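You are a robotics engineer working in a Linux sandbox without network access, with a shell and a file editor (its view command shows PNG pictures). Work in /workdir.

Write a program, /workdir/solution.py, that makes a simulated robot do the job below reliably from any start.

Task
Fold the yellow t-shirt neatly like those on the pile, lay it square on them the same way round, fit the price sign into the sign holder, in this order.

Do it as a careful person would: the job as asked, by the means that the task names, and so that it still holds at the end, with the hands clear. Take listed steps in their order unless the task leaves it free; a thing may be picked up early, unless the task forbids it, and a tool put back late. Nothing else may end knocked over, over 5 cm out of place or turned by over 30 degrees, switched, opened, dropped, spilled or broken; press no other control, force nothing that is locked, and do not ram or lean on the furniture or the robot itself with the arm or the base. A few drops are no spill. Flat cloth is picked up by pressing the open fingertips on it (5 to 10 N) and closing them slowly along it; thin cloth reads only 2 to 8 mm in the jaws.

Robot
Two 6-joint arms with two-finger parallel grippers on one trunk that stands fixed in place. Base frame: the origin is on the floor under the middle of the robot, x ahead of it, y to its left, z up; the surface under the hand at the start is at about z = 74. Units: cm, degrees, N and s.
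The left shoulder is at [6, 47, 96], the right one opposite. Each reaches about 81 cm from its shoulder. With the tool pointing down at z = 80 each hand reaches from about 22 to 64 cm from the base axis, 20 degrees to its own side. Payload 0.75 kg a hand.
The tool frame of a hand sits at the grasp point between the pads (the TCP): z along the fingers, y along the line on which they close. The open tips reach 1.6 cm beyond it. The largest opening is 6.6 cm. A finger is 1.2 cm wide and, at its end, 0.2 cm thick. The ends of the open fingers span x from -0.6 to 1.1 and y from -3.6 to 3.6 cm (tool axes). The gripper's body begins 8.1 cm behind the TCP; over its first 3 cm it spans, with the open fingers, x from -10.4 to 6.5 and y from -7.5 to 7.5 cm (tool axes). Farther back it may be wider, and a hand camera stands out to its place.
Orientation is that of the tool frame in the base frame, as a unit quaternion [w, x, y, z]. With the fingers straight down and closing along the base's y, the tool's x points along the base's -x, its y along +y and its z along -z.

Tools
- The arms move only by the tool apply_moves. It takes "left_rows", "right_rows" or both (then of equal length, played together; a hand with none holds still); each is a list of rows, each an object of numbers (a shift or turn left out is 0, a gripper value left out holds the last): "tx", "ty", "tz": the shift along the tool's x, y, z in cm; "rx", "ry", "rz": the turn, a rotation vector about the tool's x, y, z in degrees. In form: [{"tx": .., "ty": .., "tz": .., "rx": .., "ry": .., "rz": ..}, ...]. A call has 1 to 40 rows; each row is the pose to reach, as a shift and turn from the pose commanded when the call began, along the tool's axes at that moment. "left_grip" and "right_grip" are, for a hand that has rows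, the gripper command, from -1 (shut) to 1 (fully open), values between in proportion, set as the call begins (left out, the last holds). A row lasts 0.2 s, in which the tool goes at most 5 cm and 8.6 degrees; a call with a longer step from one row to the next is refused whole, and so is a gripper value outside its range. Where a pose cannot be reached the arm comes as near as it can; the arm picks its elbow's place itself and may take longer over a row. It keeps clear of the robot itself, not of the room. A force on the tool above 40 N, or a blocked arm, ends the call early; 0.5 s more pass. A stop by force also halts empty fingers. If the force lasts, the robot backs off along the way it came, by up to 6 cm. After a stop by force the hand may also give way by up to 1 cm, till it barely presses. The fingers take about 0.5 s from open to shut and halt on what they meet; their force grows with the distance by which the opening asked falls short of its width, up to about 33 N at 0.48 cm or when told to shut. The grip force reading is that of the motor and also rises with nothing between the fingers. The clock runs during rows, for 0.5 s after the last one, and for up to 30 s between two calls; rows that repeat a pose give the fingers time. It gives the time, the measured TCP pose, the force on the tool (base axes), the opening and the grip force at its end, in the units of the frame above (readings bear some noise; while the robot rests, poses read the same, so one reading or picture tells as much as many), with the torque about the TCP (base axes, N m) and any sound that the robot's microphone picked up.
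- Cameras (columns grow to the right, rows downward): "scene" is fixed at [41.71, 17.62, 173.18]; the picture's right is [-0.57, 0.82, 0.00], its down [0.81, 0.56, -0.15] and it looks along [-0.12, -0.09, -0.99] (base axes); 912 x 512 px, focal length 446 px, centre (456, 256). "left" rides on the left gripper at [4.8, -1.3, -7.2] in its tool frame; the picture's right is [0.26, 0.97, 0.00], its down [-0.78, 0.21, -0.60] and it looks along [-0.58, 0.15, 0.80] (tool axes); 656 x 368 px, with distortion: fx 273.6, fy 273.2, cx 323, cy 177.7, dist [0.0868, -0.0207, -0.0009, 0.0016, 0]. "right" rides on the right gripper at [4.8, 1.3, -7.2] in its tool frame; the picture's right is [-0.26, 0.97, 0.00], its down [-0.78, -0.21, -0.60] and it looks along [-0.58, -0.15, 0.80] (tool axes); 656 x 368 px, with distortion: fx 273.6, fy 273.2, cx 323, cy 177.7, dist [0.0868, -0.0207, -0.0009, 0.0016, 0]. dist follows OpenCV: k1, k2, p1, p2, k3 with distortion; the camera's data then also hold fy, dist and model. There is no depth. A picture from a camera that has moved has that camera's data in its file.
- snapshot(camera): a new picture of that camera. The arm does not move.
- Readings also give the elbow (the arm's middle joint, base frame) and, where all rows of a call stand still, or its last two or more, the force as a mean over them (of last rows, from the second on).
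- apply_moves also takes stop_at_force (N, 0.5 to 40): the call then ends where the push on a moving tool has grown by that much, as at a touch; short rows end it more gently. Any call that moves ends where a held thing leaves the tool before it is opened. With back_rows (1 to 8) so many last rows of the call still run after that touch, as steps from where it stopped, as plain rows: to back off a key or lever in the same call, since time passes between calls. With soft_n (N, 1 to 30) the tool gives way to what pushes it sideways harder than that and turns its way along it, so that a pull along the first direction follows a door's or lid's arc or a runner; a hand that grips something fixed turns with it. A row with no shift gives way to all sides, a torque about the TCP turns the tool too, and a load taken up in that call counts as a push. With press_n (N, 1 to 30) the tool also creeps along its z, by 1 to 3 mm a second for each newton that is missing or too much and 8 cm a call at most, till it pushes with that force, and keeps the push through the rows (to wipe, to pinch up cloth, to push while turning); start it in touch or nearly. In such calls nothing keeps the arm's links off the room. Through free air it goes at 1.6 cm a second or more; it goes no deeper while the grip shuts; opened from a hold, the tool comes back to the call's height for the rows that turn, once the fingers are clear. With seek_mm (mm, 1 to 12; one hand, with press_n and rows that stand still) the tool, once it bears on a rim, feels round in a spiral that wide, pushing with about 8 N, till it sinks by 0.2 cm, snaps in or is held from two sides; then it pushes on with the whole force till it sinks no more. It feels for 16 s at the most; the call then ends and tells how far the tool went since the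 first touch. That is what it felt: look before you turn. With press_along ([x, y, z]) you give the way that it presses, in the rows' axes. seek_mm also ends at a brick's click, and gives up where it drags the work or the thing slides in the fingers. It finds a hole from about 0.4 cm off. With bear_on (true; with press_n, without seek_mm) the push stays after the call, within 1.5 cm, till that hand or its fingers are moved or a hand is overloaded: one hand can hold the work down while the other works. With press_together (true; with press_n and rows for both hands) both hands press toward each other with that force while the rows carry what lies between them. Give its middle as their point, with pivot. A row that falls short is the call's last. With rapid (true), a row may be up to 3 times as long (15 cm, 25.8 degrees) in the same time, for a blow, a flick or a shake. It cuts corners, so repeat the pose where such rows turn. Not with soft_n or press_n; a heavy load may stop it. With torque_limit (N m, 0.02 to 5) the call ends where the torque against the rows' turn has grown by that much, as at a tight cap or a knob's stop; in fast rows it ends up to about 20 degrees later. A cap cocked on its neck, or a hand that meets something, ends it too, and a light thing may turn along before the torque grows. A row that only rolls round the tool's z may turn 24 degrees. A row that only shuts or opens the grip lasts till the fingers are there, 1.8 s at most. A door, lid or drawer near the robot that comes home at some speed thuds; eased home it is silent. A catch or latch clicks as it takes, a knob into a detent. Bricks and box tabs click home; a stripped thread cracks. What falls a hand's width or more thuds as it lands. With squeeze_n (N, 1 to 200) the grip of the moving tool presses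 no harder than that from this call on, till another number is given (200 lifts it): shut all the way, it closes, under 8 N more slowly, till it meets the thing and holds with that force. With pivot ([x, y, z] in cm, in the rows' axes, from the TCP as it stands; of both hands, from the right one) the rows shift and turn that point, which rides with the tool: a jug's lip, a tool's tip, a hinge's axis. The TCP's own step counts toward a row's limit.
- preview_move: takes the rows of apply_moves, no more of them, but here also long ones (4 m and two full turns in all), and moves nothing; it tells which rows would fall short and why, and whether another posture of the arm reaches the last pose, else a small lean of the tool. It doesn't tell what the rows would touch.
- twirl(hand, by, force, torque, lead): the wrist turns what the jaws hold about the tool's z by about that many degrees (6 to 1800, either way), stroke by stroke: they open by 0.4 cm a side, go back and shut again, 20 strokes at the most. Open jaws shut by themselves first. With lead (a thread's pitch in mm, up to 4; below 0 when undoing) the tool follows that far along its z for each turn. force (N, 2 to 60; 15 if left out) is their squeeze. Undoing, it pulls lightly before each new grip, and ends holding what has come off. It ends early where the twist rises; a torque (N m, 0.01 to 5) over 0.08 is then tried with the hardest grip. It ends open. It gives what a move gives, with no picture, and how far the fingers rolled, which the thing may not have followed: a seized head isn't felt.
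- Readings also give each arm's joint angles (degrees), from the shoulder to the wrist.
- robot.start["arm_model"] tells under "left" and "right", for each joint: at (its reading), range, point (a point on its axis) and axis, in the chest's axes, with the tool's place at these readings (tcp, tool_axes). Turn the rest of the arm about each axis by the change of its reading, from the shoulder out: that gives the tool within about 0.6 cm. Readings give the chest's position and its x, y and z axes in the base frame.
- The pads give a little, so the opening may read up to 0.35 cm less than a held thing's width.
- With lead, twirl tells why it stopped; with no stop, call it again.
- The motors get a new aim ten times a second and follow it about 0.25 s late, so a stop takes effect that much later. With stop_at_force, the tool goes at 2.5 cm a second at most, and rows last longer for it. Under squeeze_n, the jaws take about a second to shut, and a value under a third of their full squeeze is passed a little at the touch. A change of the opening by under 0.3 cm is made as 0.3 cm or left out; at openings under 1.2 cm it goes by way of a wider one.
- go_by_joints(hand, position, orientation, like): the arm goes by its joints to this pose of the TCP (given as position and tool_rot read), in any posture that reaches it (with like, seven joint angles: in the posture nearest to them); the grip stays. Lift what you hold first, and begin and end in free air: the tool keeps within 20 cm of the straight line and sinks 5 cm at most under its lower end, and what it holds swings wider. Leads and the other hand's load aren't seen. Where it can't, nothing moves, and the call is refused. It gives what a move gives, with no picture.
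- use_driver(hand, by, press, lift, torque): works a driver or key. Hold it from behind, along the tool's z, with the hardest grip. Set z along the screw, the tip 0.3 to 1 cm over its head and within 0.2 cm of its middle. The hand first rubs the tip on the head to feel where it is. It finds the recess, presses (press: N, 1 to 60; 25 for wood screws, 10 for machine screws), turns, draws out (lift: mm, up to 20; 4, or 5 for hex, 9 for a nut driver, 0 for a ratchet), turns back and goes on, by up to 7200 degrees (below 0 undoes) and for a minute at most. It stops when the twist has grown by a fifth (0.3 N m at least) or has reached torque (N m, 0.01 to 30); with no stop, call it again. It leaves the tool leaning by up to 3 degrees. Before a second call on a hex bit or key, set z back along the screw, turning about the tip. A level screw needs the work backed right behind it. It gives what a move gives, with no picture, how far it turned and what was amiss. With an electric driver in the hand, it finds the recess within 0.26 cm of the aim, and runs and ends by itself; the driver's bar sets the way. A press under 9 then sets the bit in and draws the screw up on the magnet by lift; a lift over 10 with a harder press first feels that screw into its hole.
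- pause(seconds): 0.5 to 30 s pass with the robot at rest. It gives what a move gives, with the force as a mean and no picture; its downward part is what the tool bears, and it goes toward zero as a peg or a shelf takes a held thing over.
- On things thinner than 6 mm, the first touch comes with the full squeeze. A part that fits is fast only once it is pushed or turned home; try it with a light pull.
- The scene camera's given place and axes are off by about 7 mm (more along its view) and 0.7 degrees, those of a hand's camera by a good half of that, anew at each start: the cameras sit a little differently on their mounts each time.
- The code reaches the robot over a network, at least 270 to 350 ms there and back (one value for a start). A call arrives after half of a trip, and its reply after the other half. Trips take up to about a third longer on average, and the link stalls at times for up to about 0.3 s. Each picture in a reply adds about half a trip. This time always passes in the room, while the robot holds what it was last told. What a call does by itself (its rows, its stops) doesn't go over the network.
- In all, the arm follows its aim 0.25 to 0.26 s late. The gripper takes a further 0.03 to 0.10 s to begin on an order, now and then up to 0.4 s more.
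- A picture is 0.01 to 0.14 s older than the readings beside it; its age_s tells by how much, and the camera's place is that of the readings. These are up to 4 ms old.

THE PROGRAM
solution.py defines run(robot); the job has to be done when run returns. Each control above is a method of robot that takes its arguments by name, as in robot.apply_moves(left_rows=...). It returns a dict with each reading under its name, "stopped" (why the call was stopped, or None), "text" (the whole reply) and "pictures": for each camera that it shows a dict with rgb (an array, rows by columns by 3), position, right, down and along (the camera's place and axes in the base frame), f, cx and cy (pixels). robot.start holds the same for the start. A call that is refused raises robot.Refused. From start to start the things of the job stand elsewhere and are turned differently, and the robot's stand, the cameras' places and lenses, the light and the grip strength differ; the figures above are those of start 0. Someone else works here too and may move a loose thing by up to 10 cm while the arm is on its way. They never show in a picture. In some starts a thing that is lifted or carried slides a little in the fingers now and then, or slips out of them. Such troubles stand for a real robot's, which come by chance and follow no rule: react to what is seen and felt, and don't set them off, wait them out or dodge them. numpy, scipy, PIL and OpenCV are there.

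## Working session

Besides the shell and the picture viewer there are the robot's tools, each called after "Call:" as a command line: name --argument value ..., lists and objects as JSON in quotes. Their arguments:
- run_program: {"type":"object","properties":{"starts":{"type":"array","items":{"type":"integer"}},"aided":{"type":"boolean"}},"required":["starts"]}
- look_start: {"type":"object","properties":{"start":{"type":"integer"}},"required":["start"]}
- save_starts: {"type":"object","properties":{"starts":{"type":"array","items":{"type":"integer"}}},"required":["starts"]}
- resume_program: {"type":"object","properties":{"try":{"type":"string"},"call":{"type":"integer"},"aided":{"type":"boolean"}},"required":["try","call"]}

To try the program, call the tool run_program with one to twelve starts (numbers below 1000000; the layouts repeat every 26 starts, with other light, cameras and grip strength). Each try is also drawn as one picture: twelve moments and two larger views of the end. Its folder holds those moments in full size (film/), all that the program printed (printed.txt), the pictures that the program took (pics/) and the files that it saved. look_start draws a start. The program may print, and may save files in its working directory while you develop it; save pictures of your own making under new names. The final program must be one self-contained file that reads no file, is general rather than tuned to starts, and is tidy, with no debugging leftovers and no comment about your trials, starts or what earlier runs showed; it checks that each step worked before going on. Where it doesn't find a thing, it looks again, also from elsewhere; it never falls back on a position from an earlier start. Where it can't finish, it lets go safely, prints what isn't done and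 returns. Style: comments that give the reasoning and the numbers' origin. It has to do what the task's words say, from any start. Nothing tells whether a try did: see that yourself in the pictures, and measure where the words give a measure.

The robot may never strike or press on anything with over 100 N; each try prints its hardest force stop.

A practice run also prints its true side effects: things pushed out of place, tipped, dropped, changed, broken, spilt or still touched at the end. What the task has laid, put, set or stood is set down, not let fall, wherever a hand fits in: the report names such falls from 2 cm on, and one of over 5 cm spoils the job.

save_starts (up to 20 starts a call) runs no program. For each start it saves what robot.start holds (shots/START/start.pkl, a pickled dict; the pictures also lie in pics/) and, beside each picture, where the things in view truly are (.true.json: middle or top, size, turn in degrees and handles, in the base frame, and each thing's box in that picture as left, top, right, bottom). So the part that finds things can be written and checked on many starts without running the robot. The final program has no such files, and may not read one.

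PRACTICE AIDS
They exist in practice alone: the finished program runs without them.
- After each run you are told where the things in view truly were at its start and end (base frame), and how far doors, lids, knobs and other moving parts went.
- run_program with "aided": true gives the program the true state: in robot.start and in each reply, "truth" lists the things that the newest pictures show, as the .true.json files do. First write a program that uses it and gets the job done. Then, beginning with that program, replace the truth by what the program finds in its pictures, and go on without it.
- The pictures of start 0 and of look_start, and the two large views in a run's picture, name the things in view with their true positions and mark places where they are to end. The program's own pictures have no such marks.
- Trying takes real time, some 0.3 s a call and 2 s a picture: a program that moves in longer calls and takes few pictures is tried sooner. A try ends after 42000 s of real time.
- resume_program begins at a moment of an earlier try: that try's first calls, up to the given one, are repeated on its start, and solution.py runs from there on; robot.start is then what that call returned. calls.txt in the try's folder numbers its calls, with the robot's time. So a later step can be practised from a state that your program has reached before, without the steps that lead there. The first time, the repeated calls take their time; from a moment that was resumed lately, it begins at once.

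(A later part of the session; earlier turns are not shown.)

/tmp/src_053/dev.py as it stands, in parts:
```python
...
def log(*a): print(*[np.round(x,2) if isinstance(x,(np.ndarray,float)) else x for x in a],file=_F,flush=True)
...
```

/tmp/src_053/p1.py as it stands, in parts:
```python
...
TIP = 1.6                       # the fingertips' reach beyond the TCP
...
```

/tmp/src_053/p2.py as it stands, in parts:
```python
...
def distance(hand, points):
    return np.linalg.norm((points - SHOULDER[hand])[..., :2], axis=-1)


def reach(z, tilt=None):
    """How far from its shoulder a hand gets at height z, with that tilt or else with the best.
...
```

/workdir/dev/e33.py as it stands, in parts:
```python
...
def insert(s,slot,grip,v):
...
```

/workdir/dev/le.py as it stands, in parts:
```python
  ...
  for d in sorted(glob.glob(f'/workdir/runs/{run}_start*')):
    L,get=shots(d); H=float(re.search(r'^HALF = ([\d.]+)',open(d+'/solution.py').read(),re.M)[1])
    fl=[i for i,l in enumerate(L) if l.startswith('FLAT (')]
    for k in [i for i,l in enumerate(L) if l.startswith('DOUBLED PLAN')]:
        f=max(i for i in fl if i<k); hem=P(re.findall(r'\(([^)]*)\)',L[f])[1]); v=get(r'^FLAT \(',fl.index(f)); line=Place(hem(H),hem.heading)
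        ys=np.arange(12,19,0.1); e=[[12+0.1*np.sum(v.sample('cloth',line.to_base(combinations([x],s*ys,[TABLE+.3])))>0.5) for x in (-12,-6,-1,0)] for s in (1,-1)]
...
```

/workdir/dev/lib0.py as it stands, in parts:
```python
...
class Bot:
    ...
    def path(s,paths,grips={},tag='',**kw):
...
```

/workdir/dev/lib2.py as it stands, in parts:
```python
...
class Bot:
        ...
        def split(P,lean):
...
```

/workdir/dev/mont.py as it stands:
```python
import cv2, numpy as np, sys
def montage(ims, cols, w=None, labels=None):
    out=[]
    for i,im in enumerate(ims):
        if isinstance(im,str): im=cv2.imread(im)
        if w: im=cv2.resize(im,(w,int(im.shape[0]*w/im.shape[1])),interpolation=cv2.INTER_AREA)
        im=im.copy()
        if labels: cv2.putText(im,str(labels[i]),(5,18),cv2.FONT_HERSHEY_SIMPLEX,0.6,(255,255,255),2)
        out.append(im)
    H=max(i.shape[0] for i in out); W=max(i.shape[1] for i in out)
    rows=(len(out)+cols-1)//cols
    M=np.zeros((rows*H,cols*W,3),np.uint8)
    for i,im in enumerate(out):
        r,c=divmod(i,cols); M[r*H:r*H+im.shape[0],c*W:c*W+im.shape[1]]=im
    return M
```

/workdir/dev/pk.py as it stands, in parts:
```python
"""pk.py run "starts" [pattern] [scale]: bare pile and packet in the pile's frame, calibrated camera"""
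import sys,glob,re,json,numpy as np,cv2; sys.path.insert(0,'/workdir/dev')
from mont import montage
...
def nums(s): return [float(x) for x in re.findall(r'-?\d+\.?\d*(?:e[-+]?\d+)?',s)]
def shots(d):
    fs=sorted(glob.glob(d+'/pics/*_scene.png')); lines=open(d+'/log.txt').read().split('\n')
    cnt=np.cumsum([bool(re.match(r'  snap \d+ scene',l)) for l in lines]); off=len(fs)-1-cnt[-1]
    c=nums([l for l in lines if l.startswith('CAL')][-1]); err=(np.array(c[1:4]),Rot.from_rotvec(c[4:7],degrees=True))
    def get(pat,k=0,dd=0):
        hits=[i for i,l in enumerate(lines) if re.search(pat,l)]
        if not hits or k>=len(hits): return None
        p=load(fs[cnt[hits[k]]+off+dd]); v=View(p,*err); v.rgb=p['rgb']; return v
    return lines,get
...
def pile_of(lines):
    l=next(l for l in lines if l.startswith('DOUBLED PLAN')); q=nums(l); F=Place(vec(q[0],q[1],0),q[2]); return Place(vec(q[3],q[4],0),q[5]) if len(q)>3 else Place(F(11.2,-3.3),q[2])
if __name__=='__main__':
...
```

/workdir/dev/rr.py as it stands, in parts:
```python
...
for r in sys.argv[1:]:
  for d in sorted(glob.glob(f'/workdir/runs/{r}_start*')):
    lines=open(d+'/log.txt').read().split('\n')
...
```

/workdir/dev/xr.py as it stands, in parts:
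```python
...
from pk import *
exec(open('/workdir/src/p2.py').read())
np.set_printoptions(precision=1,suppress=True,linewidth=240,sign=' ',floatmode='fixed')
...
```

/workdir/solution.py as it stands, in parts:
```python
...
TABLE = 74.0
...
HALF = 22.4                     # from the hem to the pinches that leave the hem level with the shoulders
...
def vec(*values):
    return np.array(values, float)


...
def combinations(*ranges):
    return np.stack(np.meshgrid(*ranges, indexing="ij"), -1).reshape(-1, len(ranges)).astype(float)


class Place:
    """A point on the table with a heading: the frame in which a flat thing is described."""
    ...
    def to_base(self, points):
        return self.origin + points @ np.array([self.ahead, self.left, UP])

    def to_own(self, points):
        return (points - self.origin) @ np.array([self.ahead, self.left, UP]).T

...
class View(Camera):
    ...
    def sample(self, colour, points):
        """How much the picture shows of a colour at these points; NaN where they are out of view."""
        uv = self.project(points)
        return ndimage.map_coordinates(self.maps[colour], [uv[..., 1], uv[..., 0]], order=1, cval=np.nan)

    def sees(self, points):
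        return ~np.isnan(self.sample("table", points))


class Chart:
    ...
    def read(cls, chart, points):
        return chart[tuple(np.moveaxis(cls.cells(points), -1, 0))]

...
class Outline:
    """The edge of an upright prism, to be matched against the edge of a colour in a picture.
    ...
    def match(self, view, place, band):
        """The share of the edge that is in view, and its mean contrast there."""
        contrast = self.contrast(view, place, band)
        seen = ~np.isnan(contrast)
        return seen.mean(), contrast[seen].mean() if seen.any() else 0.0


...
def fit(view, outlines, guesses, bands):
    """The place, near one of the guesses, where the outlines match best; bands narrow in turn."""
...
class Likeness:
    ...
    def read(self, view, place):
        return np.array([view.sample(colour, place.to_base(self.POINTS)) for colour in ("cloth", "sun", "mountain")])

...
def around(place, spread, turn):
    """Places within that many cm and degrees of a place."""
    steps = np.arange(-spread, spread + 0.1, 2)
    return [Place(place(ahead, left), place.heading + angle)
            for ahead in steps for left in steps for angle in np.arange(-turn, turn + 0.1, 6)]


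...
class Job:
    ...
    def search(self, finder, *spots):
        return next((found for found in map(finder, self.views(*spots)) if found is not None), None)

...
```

View /workdir/view/a.jpg

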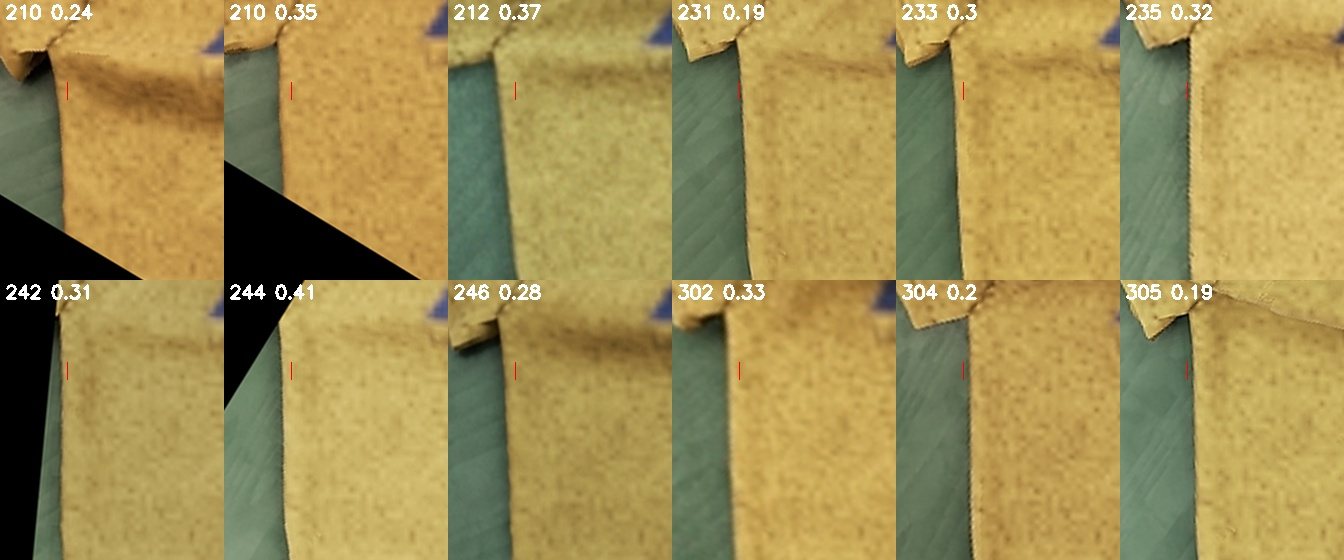

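```bash
cd /workdir && python3 dev/le.py 043 046 048 050 2>&1 | cut -c1-175 | sed 's/  */ /g' | awk '{print}' | sort -k9 -n
```

```text
043_start158 h-5 edge L [ 15.4 15.6 12.7 12.0] R [ 16.7 17.0 17.0 17.0] [0.23] [0.29] y [ 14.5 14.4 14.4 14.4] cam [-1.6 -0.2] [-0.2 0.6 -0.1 0.1 -0.0]
043_start175 h-34 edge L [ 14.4 13.4 12.5 12.3] R [ 15.8 15.7 15.6 15.6] [0.13, 0.21, 0.32] [0.21] y [ 14.2 14.3 14.3 14.3] cam [-3.0 6.1] [-0.0 0.2 0.0 0.1 0.8]
046_start213 h-38 edge L [ 15.5 15.5 14.6 13.1] R [ 17.3 17.0 16.9 16.9] [0.26] [0.2] y [ 13.8 13.9 13.9 14.0] cam [ 14.2 0.9] [ 0.1 -0.2 0.2 -0.0 1.0]
048_start256 h-66 edge L [ 17.1 17.2 15.7 15.1] R [ 15.6 15.4 15.7 15.8] [0.32] [0.29] y [ 13.5 13.6 13.7 13.7] cam [ 18.0 9.6] [ 0.4 -1.1 0.1 0.1 -0.5]
046_start221 h-65 edge L [ 15.8 15.6 15.4 15.3] R [ 15.7 15.5 15.6 16.7] [0.27] [0.31] y [ 14.0 14.0 13.9 14.0] cam [-25.6 3.8] [-0.7 1.9 -0.2 0.2 0.2]
048_start261 h-53 edge L [ 16.5 16.4 15.5 15.3] R [ 15.7 15.6 15.6 15.6] [0.31] [0.29] y [ 13.9 14.0 13.9 14.0] cam [ 1.0 -0.3] [-0.1 0.1 -0.4 0.2 -0.3]
048_start261 h-50 edge L [ 15.5 16.6 15.7 15.4] R [ 15.6 15.6 15.8 15.8] [0.34] [0.26] y [ 13.9 13.9 13.9 13.9] cam [ 1.2 -0.5] [-0.1 0.1 -0.4 0.2 -0.3]
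048_start287 h-62 edge L [ 15.6 15.7 15.6 15.6] R [ 16.2 16.3 16.4 16.4] [0.33] [0.33] y [ 13.8 13.9 14.0 14.0] cam [ -9.8 -13.0] [ 0.2 -1.0 -0.3 0.0 -0.1]
050_start235 h-58 edge L [ 15.7 15.8 15.6 15.6] R [ 15.6 15.6 15.6 15.6] [0.32] [0.28] y [ 14.0 14.1 14.2 14.3] cam [-7.2 -8.2] [-0.1 -0.1 -0.4 0.1 -0.2]
050_start235 h-61 edge L [ 15.5 15.7 15.6 15.6] R [ 15.6 15.6 15.6 15.6] [0.28] [0.28] y [ 14.0 14.0 14.0 14.1] cam [-9.1 -7.1] [-0.1 -0.1 -0.4 0.1 -0.2]
043_start172 h-12 edge L [ 15.6 15.7 15.8 15.7] R [ 16.9 16.8 16.7 16.8] [0.29] [0.35] y [ 14.1 14.2 14.2 14.2] cam [-35.7 -39.3] [-0.3 1.1 0.1 0.2 1.1]
048_start256 h-65 edge L [ 17.0 17.3 16.3 15.7] R [ 15.6 15.5 15.5 15.5] [0.32] [0.27] y [ 13.5 13.6 13.8 13.8] cam [ 18.6 9.2] [ 0.4 -1.1 0.1 0.1 -0.5]
048_start259 h-46 edge L [ 15.6 15.7 15.7 15.7] R [ 17.1 16.9 16.7 16.6] [0.27] [0.27] y [ 13.8 13.7 13.7 13.7] cam [ 1.5 -21.7] [-0.7 2.4 0.1 -0.1 -0.1]
046_start225 h-55 edge L [ 15.5 15.7 15.8 15.8] R [ 16.7 16.7 16.6 16.7] [0.32] [0.34] y [ 13.2 13.3 13.4 13.3] cam [ 33.7 -29.5] [ 0.5 -1.4 0.0 0.1 0.3]
048_start259 h-48 edge L [ 15.6 15.8 15.8 15.8] R [ 16.8 16.6 16.6 16.5] [0.27] [0.3] y [ 13.9 13.9 13.9 13.9] cam [ 1.0 -21.1] [-0.7 2.4 0.1 -0.1 -0.1]
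043_start174 h-39 edge L [ 15.5 15.5 15.7 15.9] R [ 15.6 15.4 15.4 15.5] [0.18, 0.2, 0.29] [0.0, 0.2] y [ 13.8 13.9 13.9 13.9] cam [ 8.9 -17.4] [ 0.1 -0.8 -0.2 -0.2 
048_start246 h-12 edge L [ 15.5 15.7 15.9 15.9] R [ 16.7 16.7 19.0 19.0] [0.35] [0.43] y [ 14.4 14.4 14.3 14.4] cam [-35.2 -1.2] [-0.9 3.0 0.0 -0.1 -0.3]
050_start157 h-61 edge L [ 16.1 16.0 15.9 15.9] R [ 15.8 15.9 16.1 16.1] [0.29] [0.29] y [ 13.7 13.8 13.9 13.9] cam [ 13.1 19.4] [ 0.2 -0.5 -0.2 -0.1 0.2]
050_start305 h-48 edge L [ 15.4 15.8 15.8 15.9] R [ 17.3 17.4 17.2 17.1] [0.0, 0.32] [0.31] y [ 13.5 13.6 13.5 13.5] cam [ 23.8 -21.2] [-0.2 0.9 0.1 0.2 0.9]
043_start173 h-45 edge L [ 15.6 15.8 16.0 16.1] R [ 17.1 16.9 16.8 16.7] [0.3] [0.32] y [ 13.2 13.3 13.2 13.2] cam [ 2.4 -6.7] [ 0.6 -1.7 0.0 0.1 0.2]
048_start268 h-18 edge L [ 15.6 15.8 16.0 16.1] R [ 16.6 16.9 19.0 19.0] [0.33] [0.43] y [ 14.4 14.3 14.4 14.4] cam [-24.4 -17.0] [ 0.8 -2.6 0.1 0.0 1.0]
043_start157 h-63 edge L [ 16.1 16.3 16.2 16.2] R [ 15.6 15.7 15.8 15.8] [0.34] [0.31] y [ 13.5 13.6 13.8 13.8] cam [ 12.3 20.0] [ 0.2 -0.5 -0.2 -0.1 0.2]
046_start212 h-52 edge L [ 15.8 16.0 16.2 16.3] R [ 15.9 15.6 15.5 15.5] [0.18, 0.3] [0.3] y [ 13.9 14.0 13.9 13.9] cam [-12.6 2.3] [-0.2 0.5 -0.3 0.0 -2.1]
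046_start210 h-55 edge L [ 16.2 16.4 16.5 16.5] R [ 15.8 15.9 15.8 15.7] [0.24] [0.35] y [ 13.9 14.0 14.0 14.0] cam [-14.7 -29.1] [-0.2 0.6 -0.1 0.1 0.0]
046_start216 h-24 edge L [ 15.7 16.1 16.4 16.5] R [ 15.6 15.6 15.4 15.4] [0.36] [0.24] y [ 14.5 14.5 14.5 14.6] cam [-11.9 3.3] [ 0.9 -2.9 -0.0 -0.1 0.9]
048_start251 h-44 edge L [ 14.7 16.3 16.4 16.5] R [ 15.6 15.4 15.5 15.5] [0.27] [0.31] y [ 13.3 13.4 13.4 13.4] cam [-7.8 -9.9] [ 0.5 -1.6 0.1 0.0 0.2]
050_start157 h-59 edge L [ 16.5 16.6 16.6 16.6] R [ 15.6 15.6 15.5 15.5] [0.31] [0.39] y [ 13.7 13.8 13.8 13.8] cam [ 13.2 19.5] [ 0.2 -0.5 -0.2 -0.1 0.2]
048_start249 h-54 edge L [ 16.3 16.5 16.7 16.7] R [ 15.6 15.6 15.5 15.5] [0.36] [0.32] y [ 13.5 13.6 13.6 13.6] cam [-9.9 -5.3] [ 0.9 -2.9 -0.0 0.3 -0.5]
048_start251 h-50 edge L [ 16.5 16.6 16.7 16.7] R [ 15.8 15.6 15.4 15.4] [0.31] [0.31] y [ 13.3 13.4 13.3 13.4] cam [-7.5 -9.6] [ 0.5 -1.6 0.1 0.0 0.2]
050_start243 h-48 edge L [ 16.7 16.8 16.8 16.8] R [ 15.6 15.6 15.4 15.4] [0.29] [0.29] y [ 13.7 13.8 13.8 13.8] cam [-15.9 16.4] [ 0.1 -0.4 0.1 -0.1 0.6]
050_start287 h-59 edge L [ 16.3 16.6 16.7 16.8] R [ 15.7 15.5 15.5 15.4] [0.26] [0.31] y [ 13.9 13.8 13.9 14.0] cam [-10.6 -13.5] [ 0.3 -1.1 -0.3 0.0 -0.1]
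050_start310 h-55 edge L [ 16.6 16.8 16.8 16.8] R [ 15.6 15.6 15.5 15.4] [0.26] [0.26] y [ 14.1 14.2 14.3 14.3] cam [-19.5 -1.8] [-0.1 0.5 -0.1 0.2 -0.6]
048_start270 h-60 edge L [ 17.1 17.0 16.9 16.9] R [ 15.6 15.7 15.6 15.6] [0.34] [0.27] y [ 13.8 13.9 13.9 14.0] cam [ 13.5 7.9] [-0.7 2.4 0.2 0.0 0.4]
043_start180 h-52 edge L [ 16.4 16.7 17.0 17.0] R [ 15.7 15.6 15.3 15.1] [0.26] [0.3] y [ 14.2 14.2 14.3 14.3] cam [-9.3 4.5] [-0.1 0.3 0.0 -0.0 -0.6]
043_start181 h-37 edge L [ 16.8 17.0 17.0 17.0] R [ 15.7 15.6 15.6 15.6] [0.32] [0.28] y [ 13.8 13.9 13.8 13.8] cam [-22.8 -0.2] [-1.1 3.6 0.2 0.1 0.0]
046_start227 h-59 edge L [ 16.6 16.6 16.9 17.0] R [ 15.8 15.8 15.8 15.8] [0.3] [0.3] y [ 13.3 13.4 13.3 13.4] cam [ 0.6 -49.6] [-0.2 0.8 0.1 0.2 0.8]
046_start233 h-44 edge L [ 16.7 16.8 16.9 17.0] R [ 15.6 15.5 15.4 15.4] [0.27] [0.3] y [ 14.0 13.9 14.0 14.0] cam [ 13.7 -19.7] [-0.7 2.4 0.1 -0.2 0.1]
048_start287 h-60 edge L [ 16.5 16.9 17.0 17.0] R [ 15.6 15.4 15.2 15.1] [0.31] [0.29] y [ 13.9 14.0 14.0 14.2] cam [-10.0 -13.7] [ 0.2 -1.0 -0.3 0.0 -0.1]
043_start160 h-35 edge L [ 16.8 17.0 17.1 17.1] R [ 15.6 15.6 15.6 15.6] [0.34] [0.0, 0.31] y [ 14.0 14.0 14.1 14.0] cam [ 10.7 7.8] [-0.4 1.5 0.0 0.3 -2.2]
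046_start217 h-59 edge L [ 16.8 17.0 17.0 17.1] R [ 15.6 15.7 15.5 15.4] [0.32] [0.32] y [ 13.6 13.8 13.7 13.8] cam [-1.5 19.9] [ 0.2 -0.5 0.1 -0.1 0.6]
046_start231 h-45 edge L [ 16.7 16.8 17.1 17.1] R [ 15.8 15.5 15.2 15.2] [0.19, 0.27] [0.0, 0.3] y [ 13.8 13.8 13.7 13.7] cam [13.8 -9.9] [-0.1 0.4 -0.2 -0.0 -0.3]
048_start270 h-62 edge L [ 16.9 17.1 17.1 17.1] R [ 15.5 15.6 15.9 15.9] [0.34] [0.34] y [ 13.7 13.9 14.0 14.0] cam [ 14.4 9.0] [-0.7 2.4 0.2 0.0 0.4]
043_start199 h-44 edge L [ 16.6 16.9 17.2 17.2] R [ 15.7 15.6 15.6 15.6] [0.35] [0.0, 0.3] y [ 13.4 13.4 13.4 13.4] cam [-9.9 2.4] [ 0.5 -1.8 0.1 -0.0 0.2]
048_start250 h-44 edge L [ 15.5 15.7 16.3 17.2] R [ 16.9 17.1 19.0 19.0] [0.4] [0.36] y [ 14.0 14.0 14.0 14.0] cam [-31.0 -14.4] [-0.2 0.7 0.0 0.0 1.3]
050_start244 h-61 edge L [ 16.8 17.0 17.1 17.2] R [ 15.7 15.6 15.5 15.5] [0.38] [0.29] y [ 13.7 13.9 13.9 14.0] cam [11.8 -4.6] [-0.8 2.7 0.1 -0.0 0.4]
050_start304 h-41 edge L [ 16.4 16.8 17.2 17.2] R [ 15.8 15.4 15.0 14.7] [0.32] [0.0, 0.29] y [ 13.5 13.6 13.5 13.5] cam [ 13.4 -30.0] [ 0.3 -1.0 0.0 0.1 -0.3]
043_start169 h-68 edge L [ 16.5 17.0 17.2 17.3] R [ 15.8 15.6 15.5 15.4] [0.34] [0.3] y [ 14.0 14.1 14.1 14.1] cam [ 9.0 13.5] [-0.3 0.9 -0.0 0.1 0.3]
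050_start302 h-12 edge L [ 17.0 17.1 17.1 17.3] R [ 15.7 15.6 15.3 15.3] [0.33] [0.21] y [ 14.4 14.4 14.5 14.5] cam [-43.3 -26.6] [ 0.1 -0.2 0.0 -0.0 1.0]
043_start161 h-42 edge L [ 17.0 17.1 17.3 17.4] R [ 15.7 15.6 15.7 18.1] [0.27] [0.21] y [ 13.4 13.4 13.3 13.3] cam [ 18.5 14.0] [ 0.2 -0.3 0.1 0.1 1.1]
048_start253 h-55 edge L [ 16.9 17.1 17.3 17.4] R [ 15.5 15.6 15.3 15.3] [0.28] [0.28] y [ 13.7 13.6 13.8 13.8] cam [ 20.7 -22.5] [-0.2 1.0 0.1 0.1 0.9]
048_start253 h-57 edge L [ 17.1 17.4 17.4 17.5] R [ 15.5 15.6 15.6 15.5] [0.32] [0.24] y [ 13.6 13.6 13.5 13.5] cam [ 21.2 -25.1] [-0.2 1.0 0.1 0.1 0.9]
050_start224 h-43 edge L [ 16.9 17.1 17.4 17.6] R [ 15.6 15.5 15.4 15.4] [0.31] [0.3] y [ 14.3 14.3 14.3 14.5] cam [ 8.4 -31.5] [-0.2 0.7 0.0 0.0 1.3]
050_start253 h-55 edge L [ 16.9 17.1 17.5 17.6] R [ 15.6 15.5 15.3 15.2] [0.32] [0.24] y [ 13.7 13.8 13.9 13.9] cam [ 20.5 -22.8] [-0.2 0.9 0.1 0.1 0.9]
046_start224 h-43 edge L [ 17.1 17.3 17.6 17.7] R [ 15.7 15.5 15.3 15.2] [0.3] [0.23] y [ 14.2 14.3 14.3 14.3] cam [ 8.3 -31.6] [-0.3 0.8 0.0 0.1 1.3]
046_start226 h-42 edge L [ 16.9 17.3 17.7 17.7] R [ 15.6 15.5 15.3 15.5] [0.29] [0.19] y [ 13.2 13.3 13.3 13.4] cam [10.0 -6.9] [ 0.4 -1.3 -0.1 0.1 -0.3]
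048_start247 h-83 edge L [ 19.0 19.0 19.0 19.0] R [ 15.4 14.1 16.8 17.3] [0.39] [0.21] y [ 13.7 13.8 13.6 13.7] cam [ 17.3 1.9] [-0.4 1.3 -0.0 -0.1 0.3]
```

```bash
cd /workdir && diff -rq src /tmp/src_053; grep -n -A9 "^FLAT_LOOK" src/p3.py; grep -n "SEAM" src/p*.py | cut -c1-190; sed -n '/^class View/,/^class Chart/p' src/p3.py | head -90; cat dev/ed.py
```

```text
190:FLAT_LOOK = [Outline("cloth", [(20, 15.5), (0, 15.5), (0, -15.5), (20, -15.5)], TABLE, TABLE + 0.4, closed=False)]
191-# The print of the doubled shirt on the pile, about the middle of its fold.
192-DOUBLED_LOOK = print_outlines(NECK, PILE_TOP + 1)
193-HOLDER_LOOK = [Block("holder", box(HOLDER_LONG, HOLDER_WIDE), TABLE + 0.5, HOLDER_TOP, spacing=0.25)]
194-# The lower half of the standing sign mirrors the table's green.
195-SIGN_LOOK = [Block("sign", box(SIGN_WIDE, SIGN_THICK), TABLE + SIGN_HIGH / 2, TABLE + SIGN_HIGH, spacing=0.2)]
196-SIGN_TOP_LOOK, SEATED_SIGN_LOOK = top_outlines(TABLE + SIGN_HIGH), top_outlines(SLOT_FLOOR + SIGN_HIGH)
197-FALLEN_SIGN_LOOK = [Block("sign", box(SIGN_WIDE, SIGN_HIGH), TABLE + SIGN_THICK / 2, TABLE + SIGN_THICK, spacing=0.3)]
198-
199-
src/p1.py:36:SEAM = 14.1                     # from the middle to the pinches at the side seams, 1.8 cm inside them
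src/p4.py:112:            hem = seams + v * SEAM - u * HALF
src/p4.py:117:                right_room, self.pinch_room("left", seams + 2 * SEAM * v), self.to_pile(body).min(0) - 1,
src/p4.py:139:        spares = [spare("left", DOUBLED[0] + TRAIL, DOUBLED[1] + SEAM, reach(101)),
src/p4.py:140:                  spare("right", DOUBLED[0] + TRAIL, DOUBLED[1] - SEAM, reach(104))]
src/p5.py:474:            spots = {hand: line(0, SEAM * side) for hand, side in SIDES.items()}
src/p5.py:523:        headings = self.pinch({"left": Grip(line(-0.5, SEAM + 0.3), line.heading + 90, 3.5, 0.1 * line.ahead, thick=0.225),
src/p5.py:524:                               "right": Grip(line(0, 0.3 - SEAM), line.heading + 90, 3.5, 0.4 * line.left, thick=0.16)})
src/p5.py:534:            return [{hand: place(along, SEAM * side + 0.3, PILE_TOP + z - 2.5 * (hand == "left")) for hand, side in SIDES.items()}
class View(Camera):
    """A picture, sorted into the colours of the job."""

    def __init__(self, picture, shift=np.zeros(3), turn=Rot.identity()):
        super().__init__(picture, shift, turn)
        # Colour ratios are taken relative to the green table's, which cancels the camera's
        # colour cast and most of the shadows.
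        rgb = cv2.GaussianBlur(picture["rgb"].astype(np.float32), (0, 0), 0.7)
        r, g, b = np.moveaxis(np.log(rgb + 4), -1, 0)
        ratios = np.stack([r - g, b - g, g], -1)
        greenish = (r - g < -0.1) & (b - g < -0.05) & (rgb[..., 1] > 50)
        table_colour = np.median(ratios[greenish], axis=0) if greenish.mean() > 0.02 else vec(-0.19, -0.25, 4.8)
        red, blue, light = np.moveaxis(ratios - table_colour, -1, 0).astype(np.float32)
        # Clusters as (red, blue): table (0, 0), cloth (0.4, -0.4), holder (0.7, -0.05), sign and
        # robot (0.3, 0.2), the print's mountain (0.1, 0.6) and sun (1.05, -0.15).
        neutral = ramp(blue + 0.5 * red, 0.08, 0.26) * ramp(red, 0.60, 0.45) * ramp(blue - red, 0.45, 0.30)
        self.maps = {
            "table": ramp(red, 0.26, 0.10) * ramp(red, -0.26, -0.16) * ramp(blue, 0.20, 0.10),
            "cloth": ramp(red, 0.12, 0.30) * ramp(blue + 1.3 * np.maximum(red - 0.42, 0), -0.05, -0.25),
            "holder": ramp(red, 0.25, 0.55) * ramp(blue, -0.32, -0.20) * ramp(light, -0.05, -0.25),
            "grey": neutral * ramp(light, 0.25, 0.05),
            "sign": ramp(red, 0.06, 0.24) * ramp(red, 0.60, 0.45) * ramp(blue, -0.15, -0.02) * ramp(light, -0.1, -0.4),
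            "sign top": neutral * ramp(red - blue, 0.42, 0.26),     # it may glare as bright as the table
            "mountain": ramp(blue, 0.35, 0.50) * ramp(light, -1.0, -0.8),
            "sun": ramp(red, 0.75, 0.90) * ramp(light, -0.65, -0.50),
            "red": red,
            "light": light,
        }

    def sample(self, colour, points):
        """How much the picture shows of a colour at these points; NaN where they are out of view."""
        uv = self.project(points)
        return ndimage.map_coordinates(self.maps[colour], [uv[..., 1], uv[..., 0]], order=1, cval=np.nan)

    def sees(self, points):
        return ~np.isnan(self.sample("table", points))


class Chart:
def P(f): return f if '/' in f else f'/workdir/src/{f}.py'
def sub(f,a,b,n=1):
    f=P(f); s=open(f).read(); assert s.count(a)>=1,(f,a[:50]); open(f,'w').write(s.replace(a,b,n))
def between(f,a,b,new):
    f=P(f); s=open(f).read(); i=s.index(a); j=s.index(b,i) if b else len(s); open(f,'w').write(s[:i]+new+s[j:])
```

```bash
cd /workdir && cat > dev/le2.py <<'EOF'
import sys; sys.path.insert(0,'/workdir/dev')
from pk import *
from multiprocessing import Pool
np.set_printoptions(precision=1,suppress=True,linewidth=240,sign=' ',floatmode='fixed')
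def P(t): t=t.replace('h','').split(); return Place(vec(*map(float,t[:2])),float(t[2]))
W=[(15.5,15.5),(16.0,15.8),(16.2,16.0),(16.3,16.2)]
def job(d):
    L,get=shots(d); H=float(re.search(r'^HALF = ([\d.]+)',open(d+'/solution.py').read(),re.M)[1]); out=[]
    fl=[i for i,l in enumerate(L) if l.startswith('FLAT (')]
    for k in [i for i,l in enumerate(L) if l.startswith('DOUBLED PLAN')][:1]:
        f=max(i for i in fl if i<k); guess=P(re.findall(r'\(([^)]*)\)',L[f])[0]); v=get(r'^FLAT \(',fl.index(f))
        l=[l for l in L[:f] if l.startswith('  snap') and 'own' in l][-1]; own=np.array(nums(l[l.index('own'):])[:15]).reshape(5,3); row=[]
        for a,b in W:
            look=[Outline("cloth", [(20, a), (0, b), (0, -b), (20, -a)], TABLE, TABLE + 0.4, closed=False)]
            hem=fit(v,look,around(Place(guess(-H),guess.heading),8,18),(2,1,0.5)); seen,con=look[0].match(v,hem,1)
            e=[]
            for s in (1,-1):
                strip=hem.to_base(combinations((17,18.5,20),s*np.arange(14.05,19,0.1),[TABLE+.3])); e.append(14+5*np.mean(v.sample('cloth',strip)>0.5) if v.sees(strip).all() else np.nan)
            o=hem.to_own(own[:2]); row.append([*e,*o[:,0],hem.heading,con*10])
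        out.append((d[-12:],np.array(row)))
    return out
with Pool(4) as p: R=sum(p.map(job,[d for r in sys.argv[1:] for d in sorted(glob.glob(f'/workdir/runs/{r}_start*'))]),[])
for n,r in R: print(n,r[0],r[2])
A=np.array([r for _,r in R])
for j,w in enumerate(W):
    c=(A[:,j,0]-A[:,j,1])/2; dh=A[:,j,2]-A[:,j,3]
    print(w,'centre',np.nanpercentile(c,[5,25,50,75,95]),'L-R hem',np.percentile(dh,[10,25,50,75,90]),'hem',np.median(A[:,j,2:4],0),'dheading',np.percentile(A[:,j,4]-A[:,0,4],[5,50,95]),'con',np.percentile(A[:,j,5],[0,10,50]))
EOF
time python3 dev/le2.py 053 046 043 050
```

```text
053_start210 [ 16.7  15.5  -0.5   0.3 -22.7   6.6] [ 16.2  16.0  -0.7   0.2 -23.0   8.5]
053_start212 [ 17.2  15.5   4.4   3.5 -48.3   5.0] [ 16.4  16.3   5.3   2.5 -44.3   6.2]
053_start231 [ 16.8  15.3  -0.2   1.3 -44.9   6.4] [ 16.3  15.8   0.0   1.0 -43.9   7.5]
053_start233 [ 16.7  15.4   0.2   0.8 -47.8   7.2] [ 16.2  16.0   0.3   0.6 -47.3   8.1]
053_start235 [ 15.9  15.6  -0.2   0.0 -60.7   8.0] [ 15.5  16.1  -0.2   0.1 -60.8   6.9]
053_start242 [  nan  15.5   0.3   0.2 -36.5   7.0] [  nan  16.1   0.4   0.2 -36.4   8.5]
053_start244 [ 16.7  15.5   0.9   0.4 -60.0   7.3] [ 16.2  16.0   0.9   0.4 -59.8   8.0]
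053_start246 [ 17.0  15.5   0.1   0.4 -23.6   6.8] [ 16.3  16.1   0.3   0.2 -22.7   9.1]
053_start302 [ 16.9  15.4   0.6   0.5 -38.0   6.6] [ 16.3  16.0   0.7   0.4 -37.6   8.5]
053_start304 [ 15.7  16.3  -0.1   1.5 -60.1   6.4] [ 16.2  15.9  -0.1   1.4 -60.0   7.2]
053_start305 [ 15.7  16.9   1.4   1.2 -54.8   6.3] [ 16.5  16.2   1.4   1.3 -55.0   9.0]
046_start210 [ 16.7  17.6  -4.3  -5.2 -52.3   5.3] [ 17.2  17.5  -4.9  -5.4 -53.1   8.7]
046_start212 [ 16.0  15.6   0.4   1.2 -51.9   7.9] [ 15.5  16.0   0.4   1.2 -52.0   6.7]
046_start213 [  nan  16.9   0.4   0.5 -38.5   6.6] [  nan  16.2   0.4   0.5 -38.4   8.7]
046_start216 [  nan  15.4  -0.3  -0.1 -23.8   9.2] [  nan  16.1  -0.2  -0.1 -23.8   9.3]
046_start217 [ 17.0  15.5   0.6   0.6 -58.8   6.7] [ 16.3  16.2   0.7   0.3 -58.2   8.4]
046_start221 [ 15.5  15.5   0.5  -0.2 -65.1   8.8] [ 14.8  16.1   0.9  -0.4 -64.0   7.3]
046_start224 [ 17.3  15.4   1.3   1.3 -42.7   6.6] [ 16.5  16.1   1.4   1.1 -42.1   8.3]
046_start225 [ 17.0  15.5   0.3   0.2 -55.7   6.9] [ 16.3  16.1   0.4   0.0 -55.2   8.6]
046_start226 [ 17.4  15.3   4.8   1.5 -41.5   4.4] [ 16.5  16.2   5.3   1.0 -39.1   5.4]
046_start227 [ 16.7  15.7   0.6   0.5 -58.6   6.9] [ 16.1  16.3   0.7   0.3 -58.2   8.5]
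046_start231 [ 16.9  15.3   0.1   0.2 -45.2   6.7] [ 16.3  15.9   0.2   0.2 -44.9   7.8]
046_start233 [ 16.8  15.4  -0.4  -0.1 -43.7   7.2] [ 16.2  16.0  -0.4  -0.1 -43.6   8.7]
043_start157 [ 16.2  15.6  -0.6   0.6 -62.6   7.8] [ 15.8  16.0  -0.6   0.4 -62.1   7.6]
043_start158 [ nan 16.9  1.3  1.5 -5.1  6.8] [ nan 16.2  1.2  1.6 -5.8  8.7]
043_start160 [ 17.0  15.5   0.9   1.0 -35.0   6.8] [ 16.3  16.1   1.0   0.9 -34.7   8.7]
043_start161 [ 17.2  15.5   0.3   0.3 -42.2   6.9] [ 16.5  16.2   0.3   0.3 -42.1   8.9]
043_start169 [ 17.1  15.5   7.0   1.2 -67.8   4.7] [ 16.4  16.1   7.2   1.1 -67.1   5.7]
043_start172 [ 15.6  16.7   0.8   0.3 -12.3   6.3] [ 16.2  16.1   0.8   0.4 -12.4   8.5]
043_start173 [ 15.8  16.8   0.2  -0.2 -44.8   6.2] [ 16.5  16.1   0.2  -0.2 -44.7   8.5]
043_start174 [ 15.6  15.3  -0.8  -0.5 -39.1   8.4] [ 16.3  14.6  -0.9  -0.4 -39.5   6.0]
043_start175 [  nan  15.5   1.3   1.7 -34.3   8.6] [  nan  16.1   1.4   1.6 -34.2   8.6]
043_start180 [ 16.8  15.3   0.2   1.0 -51.8   6.6] [ 16.3  15.9   0.3   0.9 -51.4   7.4]
043_start181 [ 17.1  15.5   0.2   0.0 -36.7   7.2] [ 16.3  16.2   0.3  -0.0 -36.4   9.5]
043_start199 [ 17.0  15.4   0.1   0.3 -44.4   7.1] [ 16.3  16.1   0.3   0.1 -43.7   8.5]
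050_start157 [ 16.0  15.9  -0.8   0.7 -60.8   8.1] [ 15.7  16.2  -0.9   0.8 -61.1   7.7]
050_start224 [ 17.1  15.5   1.2   1.4 -42.9   6.8] [ 16.4  16.2   1.3   1.3 -42.4   8.7]
050_start235 [ 15.6  15.6  -0.2  -0.7 -61.4   8.5] [ 14.9  16.2  -0.2  -0.7 -61.4   6.3]
050_start243 [ 16.7  15.4   0.9   0.4 -48.4   6.7] [ 16.1  16.0   0.9   0.4 -48.2   8.6]
050_start244 [ 16.9  15.5   1.4   1.0 -61.4   6.9] [ 16.3  16.1   1.5   0.9 -60.9   8.6]
050_start253 [ 17.2  15.3   1.7   1.2 -54.8   6.7] [ 16.4  16.1   2.2   1.1 -53.7   8.4]
050_start287 [ 16.5  15.4  -0.3   0.5 -59.0   7.5] [ 16.0  16.0  -0.3   0.3 -58.6   7.9]
050_start302 [ 17.0  15.4   0.5   0.9 -11.8   6.5] [ 16.3  16.1   0.6   0.8 -11.4   8.7]
050_start304 [ 16.9  15.1   2.6   1.0 -41.1   4.9] [ 16.3  15.7   2.9   0.7 -39.7   5.8]
050_start305 [ 15.8  17.2   2.0   1.9 -48.0   5.8] [ 16.8  16.2   2.0   1.9 -48.0   8.4]
050_start310 [ 16.8  15.5   1.0   0.9 -54.6   7.2] [ 16.2  16.1   1.0   0.8 -54.5   9.3]
(15.5, 15.5) centre [-0.5  0.2  0.7  0.8  0.9] L-R hem [-0.8 -0.3 -0.1  0.4  0.8] hem [ 0.4  0.6] dheading [ 0.0  0.0  0.0] con [ 4.4  5.5  6.8]
(16.0, 15.8) centre [-0.3  0.1  0.2  0.2  0.5] L-R hem [-0.8 -0.2  0.0  0.4  1.1] hem [ 0.5  0.5] dheading [-0.8  0.2  1.5] con [ 5.1  6.7  8.3]
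(16.2, 16.0) centre [-0.3  0.0  0.1  0.1  0.3] L-R hem [-0.9 -0.3  0.1  0.4  1.2] hem [ 0.4  0.4] dheading [-0.4  0.3  1.3] con [ 5.4  6.2  8.5]
(16.3, 16.2) centre [-0.7 -0.0  0.1  0.2  0.2] L-R hem [-1.1 -0.3  0.0  0.4  0.9] hem [ 0.4  0.5] dheading [-0.4  0.0  0.6] con [ 5.4  6.1  8.0]
real	0m15.344s
user	0m28.969s
sys	0m0.544s
```

```bash
cd /workdir && python3 - <<'EOF'
import sys; sys.path.insert(0,'/workdir/dev')
from pk import *
exec(open('/workdir/src/p2.py').read())
def P(t): t=t.replace('h','').split(); return Place(vec(*map(float,t[:2])),float(t[2]))
for t in (0,20,30,40,47): print(t, round(float(reach(TABLE+TIP*np.cos(np.radians(t))+.5*np.sin(np.radians(t)),t)+TIP*np.sin(np.radians(t))),1),end='; ')
D=[]
for r in ('043','046','053'):
  for d in sorted(glob.glob(f'/workdir/runs/{r}_start*')):
    L=open(d+'/log.txt').read().split('\n'); l=next(l for l in L if l.startswith('FLAT (')); h=P(re.findall(r'\(([^)]*)\)',l)[1])
    D.append(round(float(distance('right',h(22.4,-14.1))),1))
print(sorted(D))
EOF
sed -n '/^def level/,/^def [a-z_]*(/p;/^def carrying/,/^class /p' src/p2.py | head -60; cat final.sh
```

```text
0 59.8; 20 67.0; 30 70.0; 40 72.5; 47 73.7; [63.6, 64.2, 64.3, 64.4, 64.5, 64.7, 64.8, 65.2, 65.3, 66.3, 67.2, 67.3, 67.4, 67.5, 67.6, 67.7, 68.0, 68.1, 68.2, 68.5, 68.5, 68.6, 68.7, 68.9, 68.9, 68.9, 68.9, 69.0, 69.1, 69.6, 70.4, 70.5, 71.1, 71.2, 71.3, 74.7]
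def carrying(hand, point, tilt=0.0, twist=0.0):
    """A pose for carrying cloth, aimed higher by the sag of the arm: 2 cm when it is stretched."""
    out = distance(hand, point)
    point = point + UP * 2 * ramp(out, 50, 78)
    point = point - way(bearing(hand, point)) * max(out - reach(point[2]) + 1, 0)
    return radial(hand, point, tilt, np.clip(twist, -160, 160))


def touching(point, heading, tilt):
    """The pose in which both fingertips rest on a surface at that point."""
    turn = aim(heading, tilt)
    return point - TIP * turn.apply(UP) + UP * 0.5 * np.sin(np.radians(tilt)), turn


def level(hand, point, heading, least=0.0):
def level(hand, point, heading, least=0.0):
    """Heading and tilt for fingertips resting at a point, as near as can be to the heading wished
    """Heading and tilt for fingertips resting at a point, as near as can be to the heading wished
    for or its opposite. Beyond 50 degrees of tilt the hand's camera would touch the surface."""
    for or its opposite. Beyond 50 degrees of tilt the hand's camera would touch the surface."""
    outward, options = bearing(hand, point), []
    outward, options = bearing(hand, point), []
    for heading in np.linspace(nearest_turn(heading, outward), outward, 9):
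    for heading in np.linspace(nearest_turn(heading, outward), outward, 9):
        for tilt in np.arange(least, 48, 2.5):
        for tilt in np.arange(least, 48, 2.5):
            spare, bend = posture(hand, *touching(point, heading, tilt))
            spare, bend = posture(hand, *touching(point, heading, tilt))
            if spare >= 1 and abs(bend) > 12:
            if spare >= 1 and abs(bend) > 12:
                return heading, tilt
                return heading, tilt
            options.append((spare, heading, tilt))
            options.append((spare, heading, tilt))
    return max(options)[1:]
    return max(options)[1:]




def move_size(a, b):
def move_size(a, b):
    return vec(np.linalg.norm(b[0] - a[0]), np.degrees((a[1].inv() * b[1]).magnitude()))


def between(hand, a, b, share):
    """A pose on the way from a to b. Lean and twist are blended as seen from the arm's plane,
    for a nearly straight wrist that has to lean sideways makes the forearm roll over."""
    def parts(point, turn):
        own = Rot.from_euler("z", -bearing(hand, point), degrees=True) * turn * aim(0).inv()
        x, y, z = own.apply(UP)
        lean = vec(-y, x, 0) * np.arccos(np.clip(z, -1, 1)) / max(np.hypot(x, y), 1e-9)
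        return lean + UP * (Rot.from_rotvec(lean).inv() * own).as_rotvec()[2]

    point = a[0] + (b[0] - a[0]) * share
    mixed = parts(*a) * (1 - share) + parts(*b) * share
    return point, (Rot.from_euler("z", bearing(hand, point), degrees=True) * Rot.from_rotvec(at(mixed, 0))
                   * Rot.from_rotvec(UP * mixed[2]) * aim(0))


#!/bin/sh
cd /workdir; cat src/p1.py src/p2.py src/p3.py src/p4.py src/p5.py src/p6.py | grep -v '#DEV' > ${1:-solution.py}
```

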